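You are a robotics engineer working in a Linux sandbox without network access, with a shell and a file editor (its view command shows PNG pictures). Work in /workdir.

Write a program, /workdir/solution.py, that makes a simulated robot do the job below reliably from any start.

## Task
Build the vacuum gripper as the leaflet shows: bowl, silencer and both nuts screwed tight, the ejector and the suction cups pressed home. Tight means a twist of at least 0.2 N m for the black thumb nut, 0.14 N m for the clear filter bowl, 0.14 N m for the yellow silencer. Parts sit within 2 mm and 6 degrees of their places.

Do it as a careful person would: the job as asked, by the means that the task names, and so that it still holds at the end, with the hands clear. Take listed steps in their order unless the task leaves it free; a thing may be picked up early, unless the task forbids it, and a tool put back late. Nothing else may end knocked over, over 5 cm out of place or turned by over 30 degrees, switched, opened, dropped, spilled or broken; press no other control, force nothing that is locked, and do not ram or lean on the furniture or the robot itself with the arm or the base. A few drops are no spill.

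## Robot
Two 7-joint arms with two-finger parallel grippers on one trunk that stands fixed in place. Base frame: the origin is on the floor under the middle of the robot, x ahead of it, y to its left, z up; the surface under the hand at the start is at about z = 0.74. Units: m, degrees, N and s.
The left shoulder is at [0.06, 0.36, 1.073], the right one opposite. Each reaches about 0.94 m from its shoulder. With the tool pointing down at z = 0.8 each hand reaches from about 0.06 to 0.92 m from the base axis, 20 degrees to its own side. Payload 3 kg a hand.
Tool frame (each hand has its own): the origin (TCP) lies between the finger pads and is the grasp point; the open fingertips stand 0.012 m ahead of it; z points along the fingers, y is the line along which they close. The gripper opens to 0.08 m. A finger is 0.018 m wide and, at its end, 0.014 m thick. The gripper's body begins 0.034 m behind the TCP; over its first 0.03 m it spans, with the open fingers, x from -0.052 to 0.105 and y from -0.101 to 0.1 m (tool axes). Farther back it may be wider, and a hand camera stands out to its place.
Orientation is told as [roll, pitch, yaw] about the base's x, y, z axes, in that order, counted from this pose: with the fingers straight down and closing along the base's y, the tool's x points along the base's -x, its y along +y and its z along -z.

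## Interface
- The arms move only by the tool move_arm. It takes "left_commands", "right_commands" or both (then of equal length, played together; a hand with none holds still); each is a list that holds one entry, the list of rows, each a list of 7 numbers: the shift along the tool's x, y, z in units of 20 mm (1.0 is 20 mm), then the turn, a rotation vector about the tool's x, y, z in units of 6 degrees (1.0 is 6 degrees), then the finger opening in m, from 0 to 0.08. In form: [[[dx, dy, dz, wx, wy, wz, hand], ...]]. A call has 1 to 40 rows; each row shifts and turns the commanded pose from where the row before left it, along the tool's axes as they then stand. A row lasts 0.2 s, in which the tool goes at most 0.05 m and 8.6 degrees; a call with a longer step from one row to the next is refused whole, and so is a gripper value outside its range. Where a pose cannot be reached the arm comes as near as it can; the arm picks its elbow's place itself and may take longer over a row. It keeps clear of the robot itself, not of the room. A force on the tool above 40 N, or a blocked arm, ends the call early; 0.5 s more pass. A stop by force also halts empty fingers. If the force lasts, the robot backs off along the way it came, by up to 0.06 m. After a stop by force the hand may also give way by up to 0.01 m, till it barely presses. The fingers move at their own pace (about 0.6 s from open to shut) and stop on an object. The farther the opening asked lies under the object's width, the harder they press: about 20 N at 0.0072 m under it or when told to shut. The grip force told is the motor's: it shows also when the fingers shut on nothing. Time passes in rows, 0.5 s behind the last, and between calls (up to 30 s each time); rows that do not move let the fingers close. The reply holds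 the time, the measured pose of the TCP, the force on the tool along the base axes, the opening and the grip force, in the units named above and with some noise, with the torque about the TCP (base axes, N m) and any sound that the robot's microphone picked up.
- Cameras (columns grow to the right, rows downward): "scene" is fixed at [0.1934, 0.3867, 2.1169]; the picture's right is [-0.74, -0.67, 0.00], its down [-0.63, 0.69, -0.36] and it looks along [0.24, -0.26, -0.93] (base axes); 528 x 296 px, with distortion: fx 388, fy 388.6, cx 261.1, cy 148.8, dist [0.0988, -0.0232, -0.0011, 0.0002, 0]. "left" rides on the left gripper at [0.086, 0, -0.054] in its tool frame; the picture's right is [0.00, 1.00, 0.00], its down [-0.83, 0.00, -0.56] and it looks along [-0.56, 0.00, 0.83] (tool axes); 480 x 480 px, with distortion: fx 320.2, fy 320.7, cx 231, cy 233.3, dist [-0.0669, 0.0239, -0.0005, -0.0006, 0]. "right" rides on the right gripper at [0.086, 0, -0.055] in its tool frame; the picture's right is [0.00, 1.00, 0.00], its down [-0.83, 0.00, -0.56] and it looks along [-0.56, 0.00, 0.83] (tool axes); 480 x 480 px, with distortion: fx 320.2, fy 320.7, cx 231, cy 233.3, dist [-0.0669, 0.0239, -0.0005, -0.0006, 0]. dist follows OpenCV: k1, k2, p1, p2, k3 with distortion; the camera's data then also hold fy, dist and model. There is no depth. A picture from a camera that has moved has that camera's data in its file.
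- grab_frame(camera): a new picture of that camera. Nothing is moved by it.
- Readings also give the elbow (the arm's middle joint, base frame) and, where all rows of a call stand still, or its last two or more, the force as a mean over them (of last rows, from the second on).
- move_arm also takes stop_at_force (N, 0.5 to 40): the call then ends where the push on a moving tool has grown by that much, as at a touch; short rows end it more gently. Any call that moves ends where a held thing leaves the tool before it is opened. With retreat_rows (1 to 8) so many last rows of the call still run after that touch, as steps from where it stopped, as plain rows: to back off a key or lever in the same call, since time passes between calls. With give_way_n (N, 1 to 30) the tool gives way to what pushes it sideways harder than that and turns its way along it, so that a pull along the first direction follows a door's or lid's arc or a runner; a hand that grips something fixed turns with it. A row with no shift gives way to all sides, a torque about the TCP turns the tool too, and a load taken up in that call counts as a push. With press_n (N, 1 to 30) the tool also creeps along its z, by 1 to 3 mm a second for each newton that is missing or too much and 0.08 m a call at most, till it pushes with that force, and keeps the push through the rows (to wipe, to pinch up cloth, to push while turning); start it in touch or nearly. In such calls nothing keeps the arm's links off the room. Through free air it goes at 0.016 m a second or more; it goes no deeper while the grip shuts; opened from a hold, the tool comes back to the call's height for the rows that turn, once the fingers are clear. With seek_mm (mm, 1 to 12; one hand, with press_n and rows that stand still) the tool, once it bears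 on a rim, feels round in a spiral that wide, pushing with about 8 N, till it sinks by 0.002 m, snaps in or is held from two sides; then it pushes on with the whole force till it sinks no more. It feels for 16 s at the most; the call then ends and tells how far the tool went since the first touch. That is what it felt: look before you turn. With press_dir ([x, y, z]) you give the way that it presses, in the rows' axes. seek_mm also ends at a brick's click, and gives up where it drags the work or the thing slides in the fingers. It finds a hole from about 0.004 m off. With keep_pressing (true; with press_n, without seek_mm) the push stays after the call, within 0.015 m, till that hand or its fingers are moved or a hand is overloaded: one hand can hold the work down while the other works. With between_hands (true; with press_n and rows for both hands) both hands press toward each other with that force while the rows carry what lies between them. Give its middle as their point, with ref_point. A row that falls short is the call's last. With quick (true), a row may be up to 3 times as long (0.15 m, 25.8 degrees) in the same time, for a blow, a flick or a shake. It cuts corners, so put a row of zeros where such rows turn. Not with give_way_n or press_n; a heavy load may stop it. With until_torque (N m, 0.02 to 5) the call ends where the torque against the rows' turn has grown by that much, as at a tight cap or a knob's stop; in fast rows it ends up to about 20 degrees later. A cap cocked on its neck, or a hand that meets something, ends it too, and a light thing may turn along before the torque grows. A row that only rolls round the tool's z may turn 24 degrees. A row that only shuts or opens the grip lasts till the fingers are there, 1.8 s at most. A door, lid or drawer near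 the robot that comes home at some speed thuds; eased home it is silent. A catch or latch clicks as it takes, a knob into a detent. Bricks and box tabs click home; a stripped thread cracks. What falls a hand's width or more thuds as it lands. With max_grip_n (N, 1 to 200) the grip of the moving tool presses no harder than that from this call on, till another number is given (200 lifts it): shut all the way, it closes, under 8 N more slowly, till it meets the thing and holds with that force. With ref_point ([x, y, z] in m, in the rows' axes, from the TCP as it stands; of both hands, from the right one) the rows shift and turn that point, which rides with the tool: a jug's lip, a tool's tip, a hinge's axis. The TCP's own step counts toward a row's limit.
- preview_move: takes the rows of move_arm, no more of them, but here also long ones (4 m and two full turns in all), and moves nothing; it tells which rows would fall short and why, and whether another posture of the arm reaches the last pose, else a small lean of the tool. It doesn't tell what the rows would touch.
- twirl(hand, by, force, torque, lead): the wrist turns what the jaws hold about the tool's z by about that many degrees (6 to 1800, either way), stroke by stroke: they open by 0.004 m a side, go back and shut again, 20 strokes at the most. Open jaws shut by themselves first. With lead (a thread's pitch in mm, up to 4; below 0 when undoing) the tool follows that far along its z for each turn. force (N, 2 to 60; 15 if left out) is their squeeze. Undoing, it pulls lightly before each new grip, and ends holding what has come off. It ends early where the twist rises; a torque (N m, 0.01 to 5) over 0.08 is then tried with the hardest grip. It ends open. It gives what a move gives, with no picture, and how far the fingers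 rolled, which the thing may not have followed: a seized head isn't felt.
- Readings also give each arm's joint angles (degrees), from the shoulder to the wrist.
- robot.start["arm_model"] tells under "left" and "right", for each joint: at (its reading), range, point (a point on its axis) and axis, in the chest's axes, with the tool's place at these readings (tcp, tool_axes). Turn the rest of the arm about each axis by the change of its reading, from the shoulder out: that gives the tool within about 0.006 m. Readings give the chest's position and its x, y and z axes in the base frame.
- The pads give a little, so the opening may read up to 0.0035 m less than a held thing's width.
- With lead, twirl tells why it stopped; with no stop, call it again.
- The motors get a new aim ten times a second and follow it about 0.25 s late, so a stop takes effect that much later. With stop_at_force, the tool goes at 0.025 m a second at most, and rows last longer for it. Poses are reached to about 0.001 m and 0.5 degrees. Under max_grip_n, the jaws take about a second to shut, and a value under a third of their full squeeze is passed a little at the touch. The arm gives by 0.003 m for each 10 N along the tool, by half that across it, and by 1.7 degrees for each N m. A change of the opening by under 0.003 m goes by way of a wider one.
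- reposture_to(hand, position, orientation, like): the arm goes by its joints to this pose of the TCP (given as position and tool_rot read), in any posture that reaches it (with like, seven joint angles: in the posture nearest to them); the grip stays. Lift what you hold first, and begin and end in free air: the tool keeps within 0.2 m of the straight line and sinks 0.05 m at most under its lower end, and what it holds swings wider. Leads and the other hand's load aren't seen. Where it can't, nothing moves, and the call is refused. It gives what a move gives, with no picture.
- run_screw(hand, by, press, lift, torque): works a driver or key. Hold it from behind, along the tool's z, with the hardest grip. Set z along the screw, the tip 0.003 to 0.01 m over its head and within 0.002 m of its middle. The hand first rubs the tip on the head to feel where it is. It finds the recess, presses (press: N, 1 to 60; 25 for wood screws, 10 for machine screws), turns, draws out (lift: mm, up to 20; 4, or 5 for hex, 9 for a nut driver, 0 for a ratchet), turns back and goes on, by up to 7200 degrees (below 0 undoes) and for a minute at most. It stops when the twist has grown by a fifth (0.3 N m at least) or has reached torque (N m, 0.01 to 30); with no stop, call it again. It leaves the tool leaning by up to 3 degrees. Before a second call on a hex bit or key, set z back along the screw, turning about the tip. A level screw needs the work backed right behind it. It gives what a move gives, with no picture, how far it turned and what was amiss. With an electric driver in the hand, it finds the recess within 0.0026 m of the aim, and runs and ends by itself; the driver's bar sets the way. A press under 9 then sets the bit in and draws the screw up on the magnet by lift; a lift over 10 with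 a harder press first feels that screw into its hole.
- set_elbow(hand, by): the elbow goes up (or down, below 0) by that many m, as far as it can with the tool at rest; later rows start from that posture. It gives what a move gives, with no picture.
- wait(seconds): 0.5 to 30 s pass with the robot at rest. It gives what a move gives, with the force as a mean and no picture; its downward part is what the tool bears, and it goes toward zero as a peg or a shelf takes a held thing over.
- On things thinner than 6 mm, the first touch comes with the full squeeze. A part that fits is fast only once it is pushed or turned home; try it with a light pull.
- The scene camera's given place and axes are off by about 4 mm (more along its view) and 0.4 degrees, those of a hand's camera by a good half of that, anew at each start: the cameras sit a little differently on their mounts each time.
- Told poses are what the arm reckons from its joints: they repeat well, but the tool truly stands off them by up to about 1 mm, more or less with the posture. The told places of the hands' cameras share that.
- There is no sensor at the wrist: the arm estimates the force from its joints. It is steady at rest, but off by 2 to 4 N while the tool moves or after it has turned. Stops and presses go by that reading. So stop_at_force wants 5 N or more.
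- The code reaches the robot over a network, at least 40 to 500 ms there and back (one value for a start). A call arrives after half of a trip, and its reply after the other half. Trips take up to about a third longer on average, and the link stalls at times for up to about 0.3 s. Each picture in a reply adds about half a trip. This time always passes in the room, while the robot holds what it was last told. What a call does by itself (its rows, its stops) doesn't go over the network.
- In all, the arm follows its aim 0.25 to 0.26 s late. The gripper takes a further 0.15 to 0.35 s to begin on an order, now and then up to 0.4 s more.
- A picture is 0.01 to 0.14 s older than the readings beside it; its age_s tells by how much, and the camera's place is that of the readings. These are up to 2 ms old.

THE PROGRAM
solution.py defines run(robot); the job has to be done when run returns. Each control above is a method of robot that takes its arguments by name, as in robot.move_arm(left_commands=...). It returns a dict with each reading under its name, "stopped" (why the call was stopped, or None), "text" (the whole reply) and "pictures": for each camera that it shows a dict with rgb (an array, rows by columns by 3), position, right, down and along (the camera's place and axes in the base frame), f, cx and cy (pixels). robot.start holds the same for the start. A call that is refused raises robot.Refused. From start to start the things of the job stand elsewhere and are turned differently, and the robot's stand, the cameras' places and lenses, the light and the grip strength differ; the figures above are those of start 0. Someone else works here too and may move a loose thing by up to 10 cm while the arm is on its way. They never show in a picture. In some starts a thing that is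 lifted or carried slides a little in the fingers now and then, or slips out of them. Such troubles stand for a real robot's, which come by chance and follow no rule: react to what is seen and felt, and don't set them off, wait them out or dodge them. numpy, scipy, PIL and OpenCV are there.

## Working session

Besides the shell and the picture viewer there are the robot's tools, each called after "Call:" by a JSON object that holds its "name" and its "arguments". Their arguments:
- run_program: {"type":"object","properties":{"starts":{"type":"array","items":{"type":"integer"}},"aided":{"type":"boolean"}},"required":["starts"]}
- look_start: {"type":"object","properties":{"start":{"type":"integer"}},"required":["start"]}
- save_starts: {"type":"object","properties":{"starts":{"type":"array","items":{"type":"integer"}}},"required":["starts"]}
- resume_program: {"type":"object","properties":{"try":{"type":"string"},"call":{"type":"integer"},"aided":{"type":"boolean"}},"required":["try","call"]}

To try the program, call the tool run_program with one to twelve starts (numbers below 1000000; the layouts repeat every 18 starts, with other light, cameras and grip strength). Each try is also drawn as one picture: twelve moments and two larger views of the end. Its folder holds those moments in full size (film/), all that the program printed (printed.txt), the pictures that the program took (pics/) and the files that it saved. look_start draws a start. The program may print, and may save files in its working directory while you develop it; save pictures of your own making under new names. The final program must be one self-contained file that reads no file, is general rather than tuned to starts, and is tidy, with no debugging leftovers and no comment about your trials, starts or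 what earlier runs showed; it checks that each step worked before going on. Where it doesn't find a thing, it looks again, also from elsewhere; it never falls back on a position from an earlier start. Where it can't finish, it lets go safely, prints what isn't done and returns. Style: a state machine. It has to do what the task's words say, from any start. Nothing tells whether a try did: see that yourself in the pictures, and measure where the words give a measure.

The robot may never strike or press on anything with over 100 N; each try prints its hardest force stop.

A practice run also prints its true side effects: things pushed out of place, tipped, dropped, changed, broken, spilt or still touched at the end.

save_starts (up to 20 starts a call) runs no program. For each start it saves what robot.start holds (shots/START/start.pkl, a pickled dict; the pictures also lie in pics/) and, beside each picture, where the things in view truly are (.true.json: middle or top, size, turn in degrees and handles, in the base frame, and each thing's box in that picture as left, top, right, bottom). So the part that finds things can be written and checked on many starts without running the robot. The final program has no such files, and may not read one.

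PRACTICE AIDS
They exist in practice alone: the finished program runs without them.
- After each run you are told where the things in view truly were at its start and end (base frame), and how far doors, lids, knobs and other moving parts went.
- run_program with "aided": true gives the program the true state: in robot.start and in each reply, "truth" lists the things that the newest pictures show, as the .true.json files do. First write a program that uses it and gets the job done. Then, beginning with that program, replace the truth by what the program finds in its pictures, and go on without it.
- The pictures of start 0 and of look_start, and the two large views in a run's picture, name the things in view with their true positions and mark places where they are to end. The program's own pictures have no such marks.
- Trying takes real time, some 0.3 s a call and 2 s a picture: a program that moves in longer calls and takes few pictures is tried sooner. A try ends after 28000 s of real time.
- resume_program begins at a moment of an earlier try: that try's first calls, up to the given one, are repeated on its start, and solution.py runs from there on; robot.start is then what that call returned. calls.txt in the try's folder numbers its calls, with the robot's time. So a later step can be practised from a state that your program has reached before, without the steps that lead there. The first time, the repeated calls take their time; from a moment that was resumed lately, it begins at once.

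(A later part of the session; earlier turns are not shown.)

View /workdir/view/m.png

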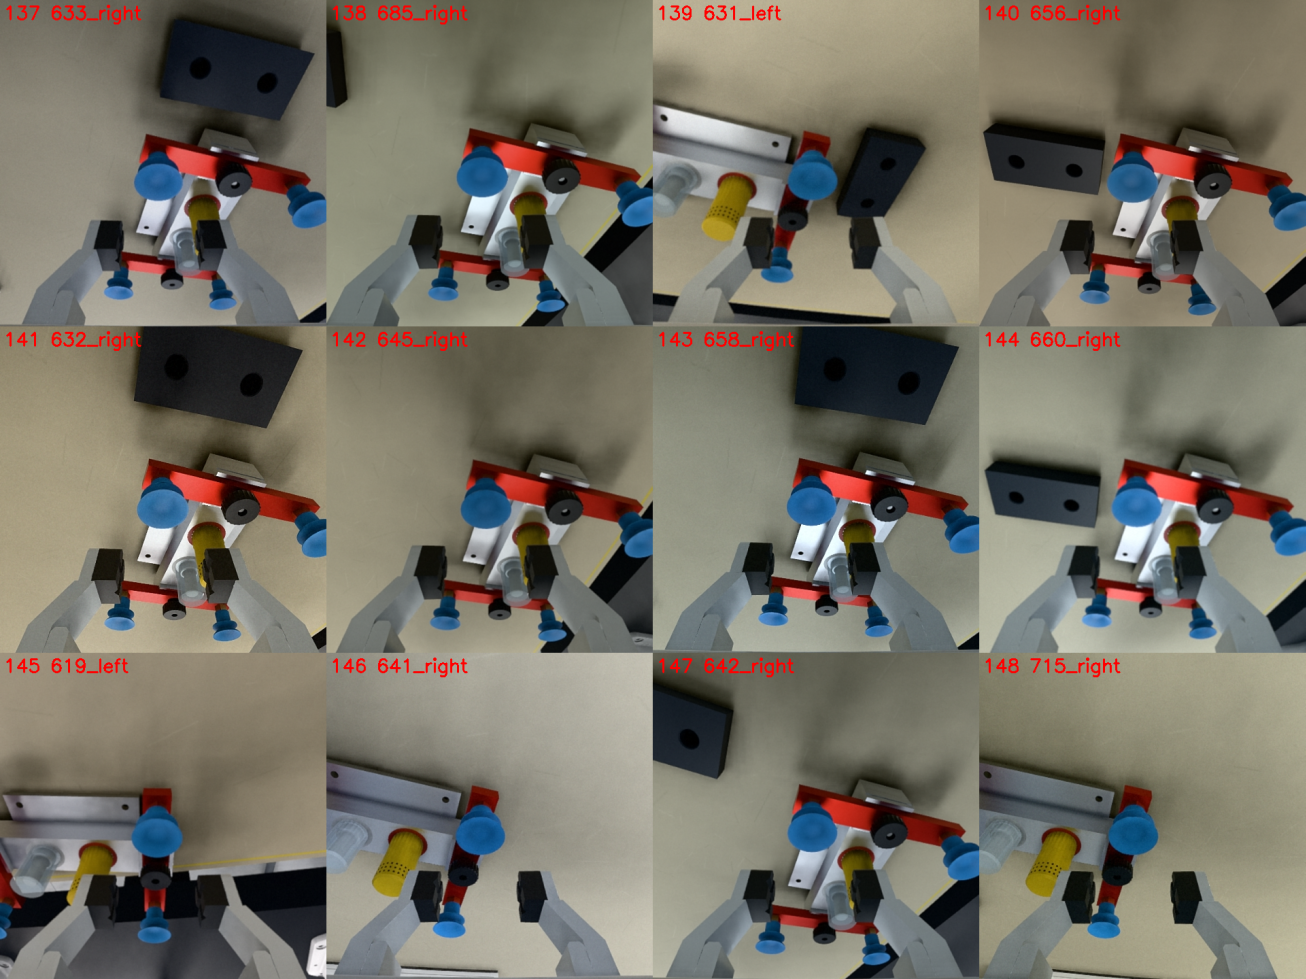

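View /workdir/view/m2.png

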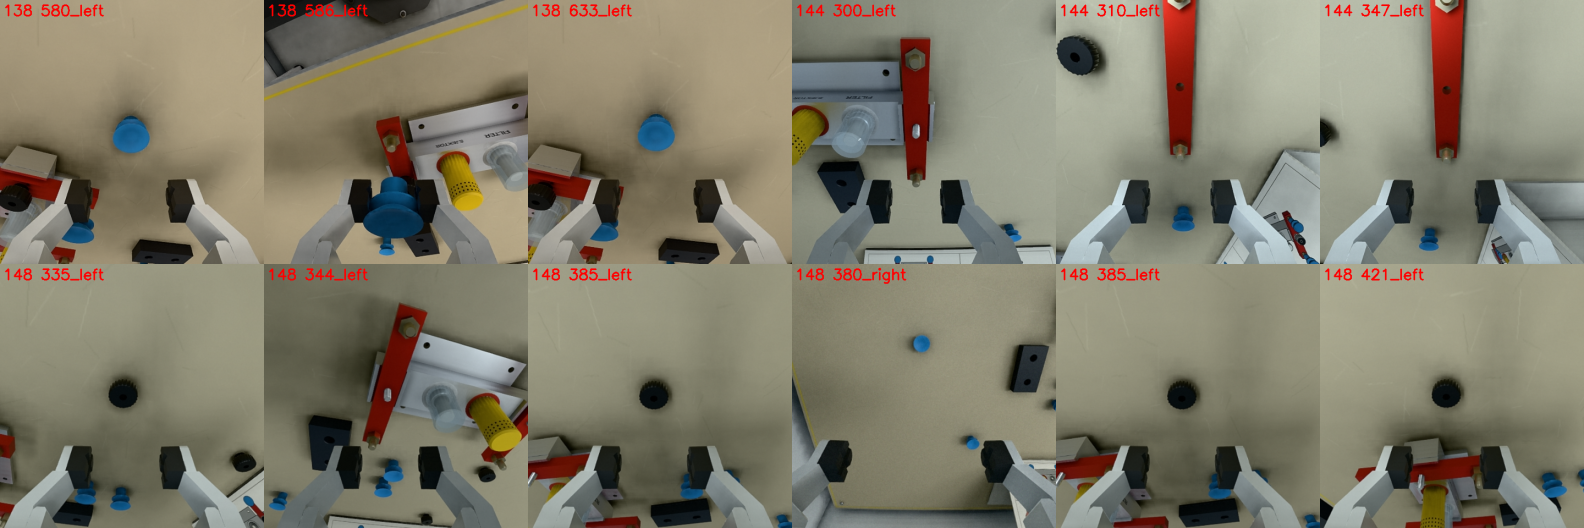

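```bash
cd /workdir; cmp solution.py runs/045_start148/solution.py && echo "same as tested"; grep -nE "pickle|truth|SPY|[^.]\bopen\(" solution.py; grep -n "print(" solution.py; tail -3 solution.py
```

```text
same as tested
832:    def open(self, opening, squeeze=200):
637:        self.leaflet = Thing(LEAFLET, self.footprint(self.outside_leaflet, range(-30, 31)))
653:    def footprint(self, outside, yaws):
940:        about = table.footprint(table.outside_body, range(0, 180, 4))
1178:                print(f"Setback in {state.__name__}: {setback}")
1532:            print(f"The {kind.name} is not home yet")
1577:        print(f"Not done: {left}." if left else "The vacuum gripper is built.")

def run(robot):
    Job(robot).run()
```

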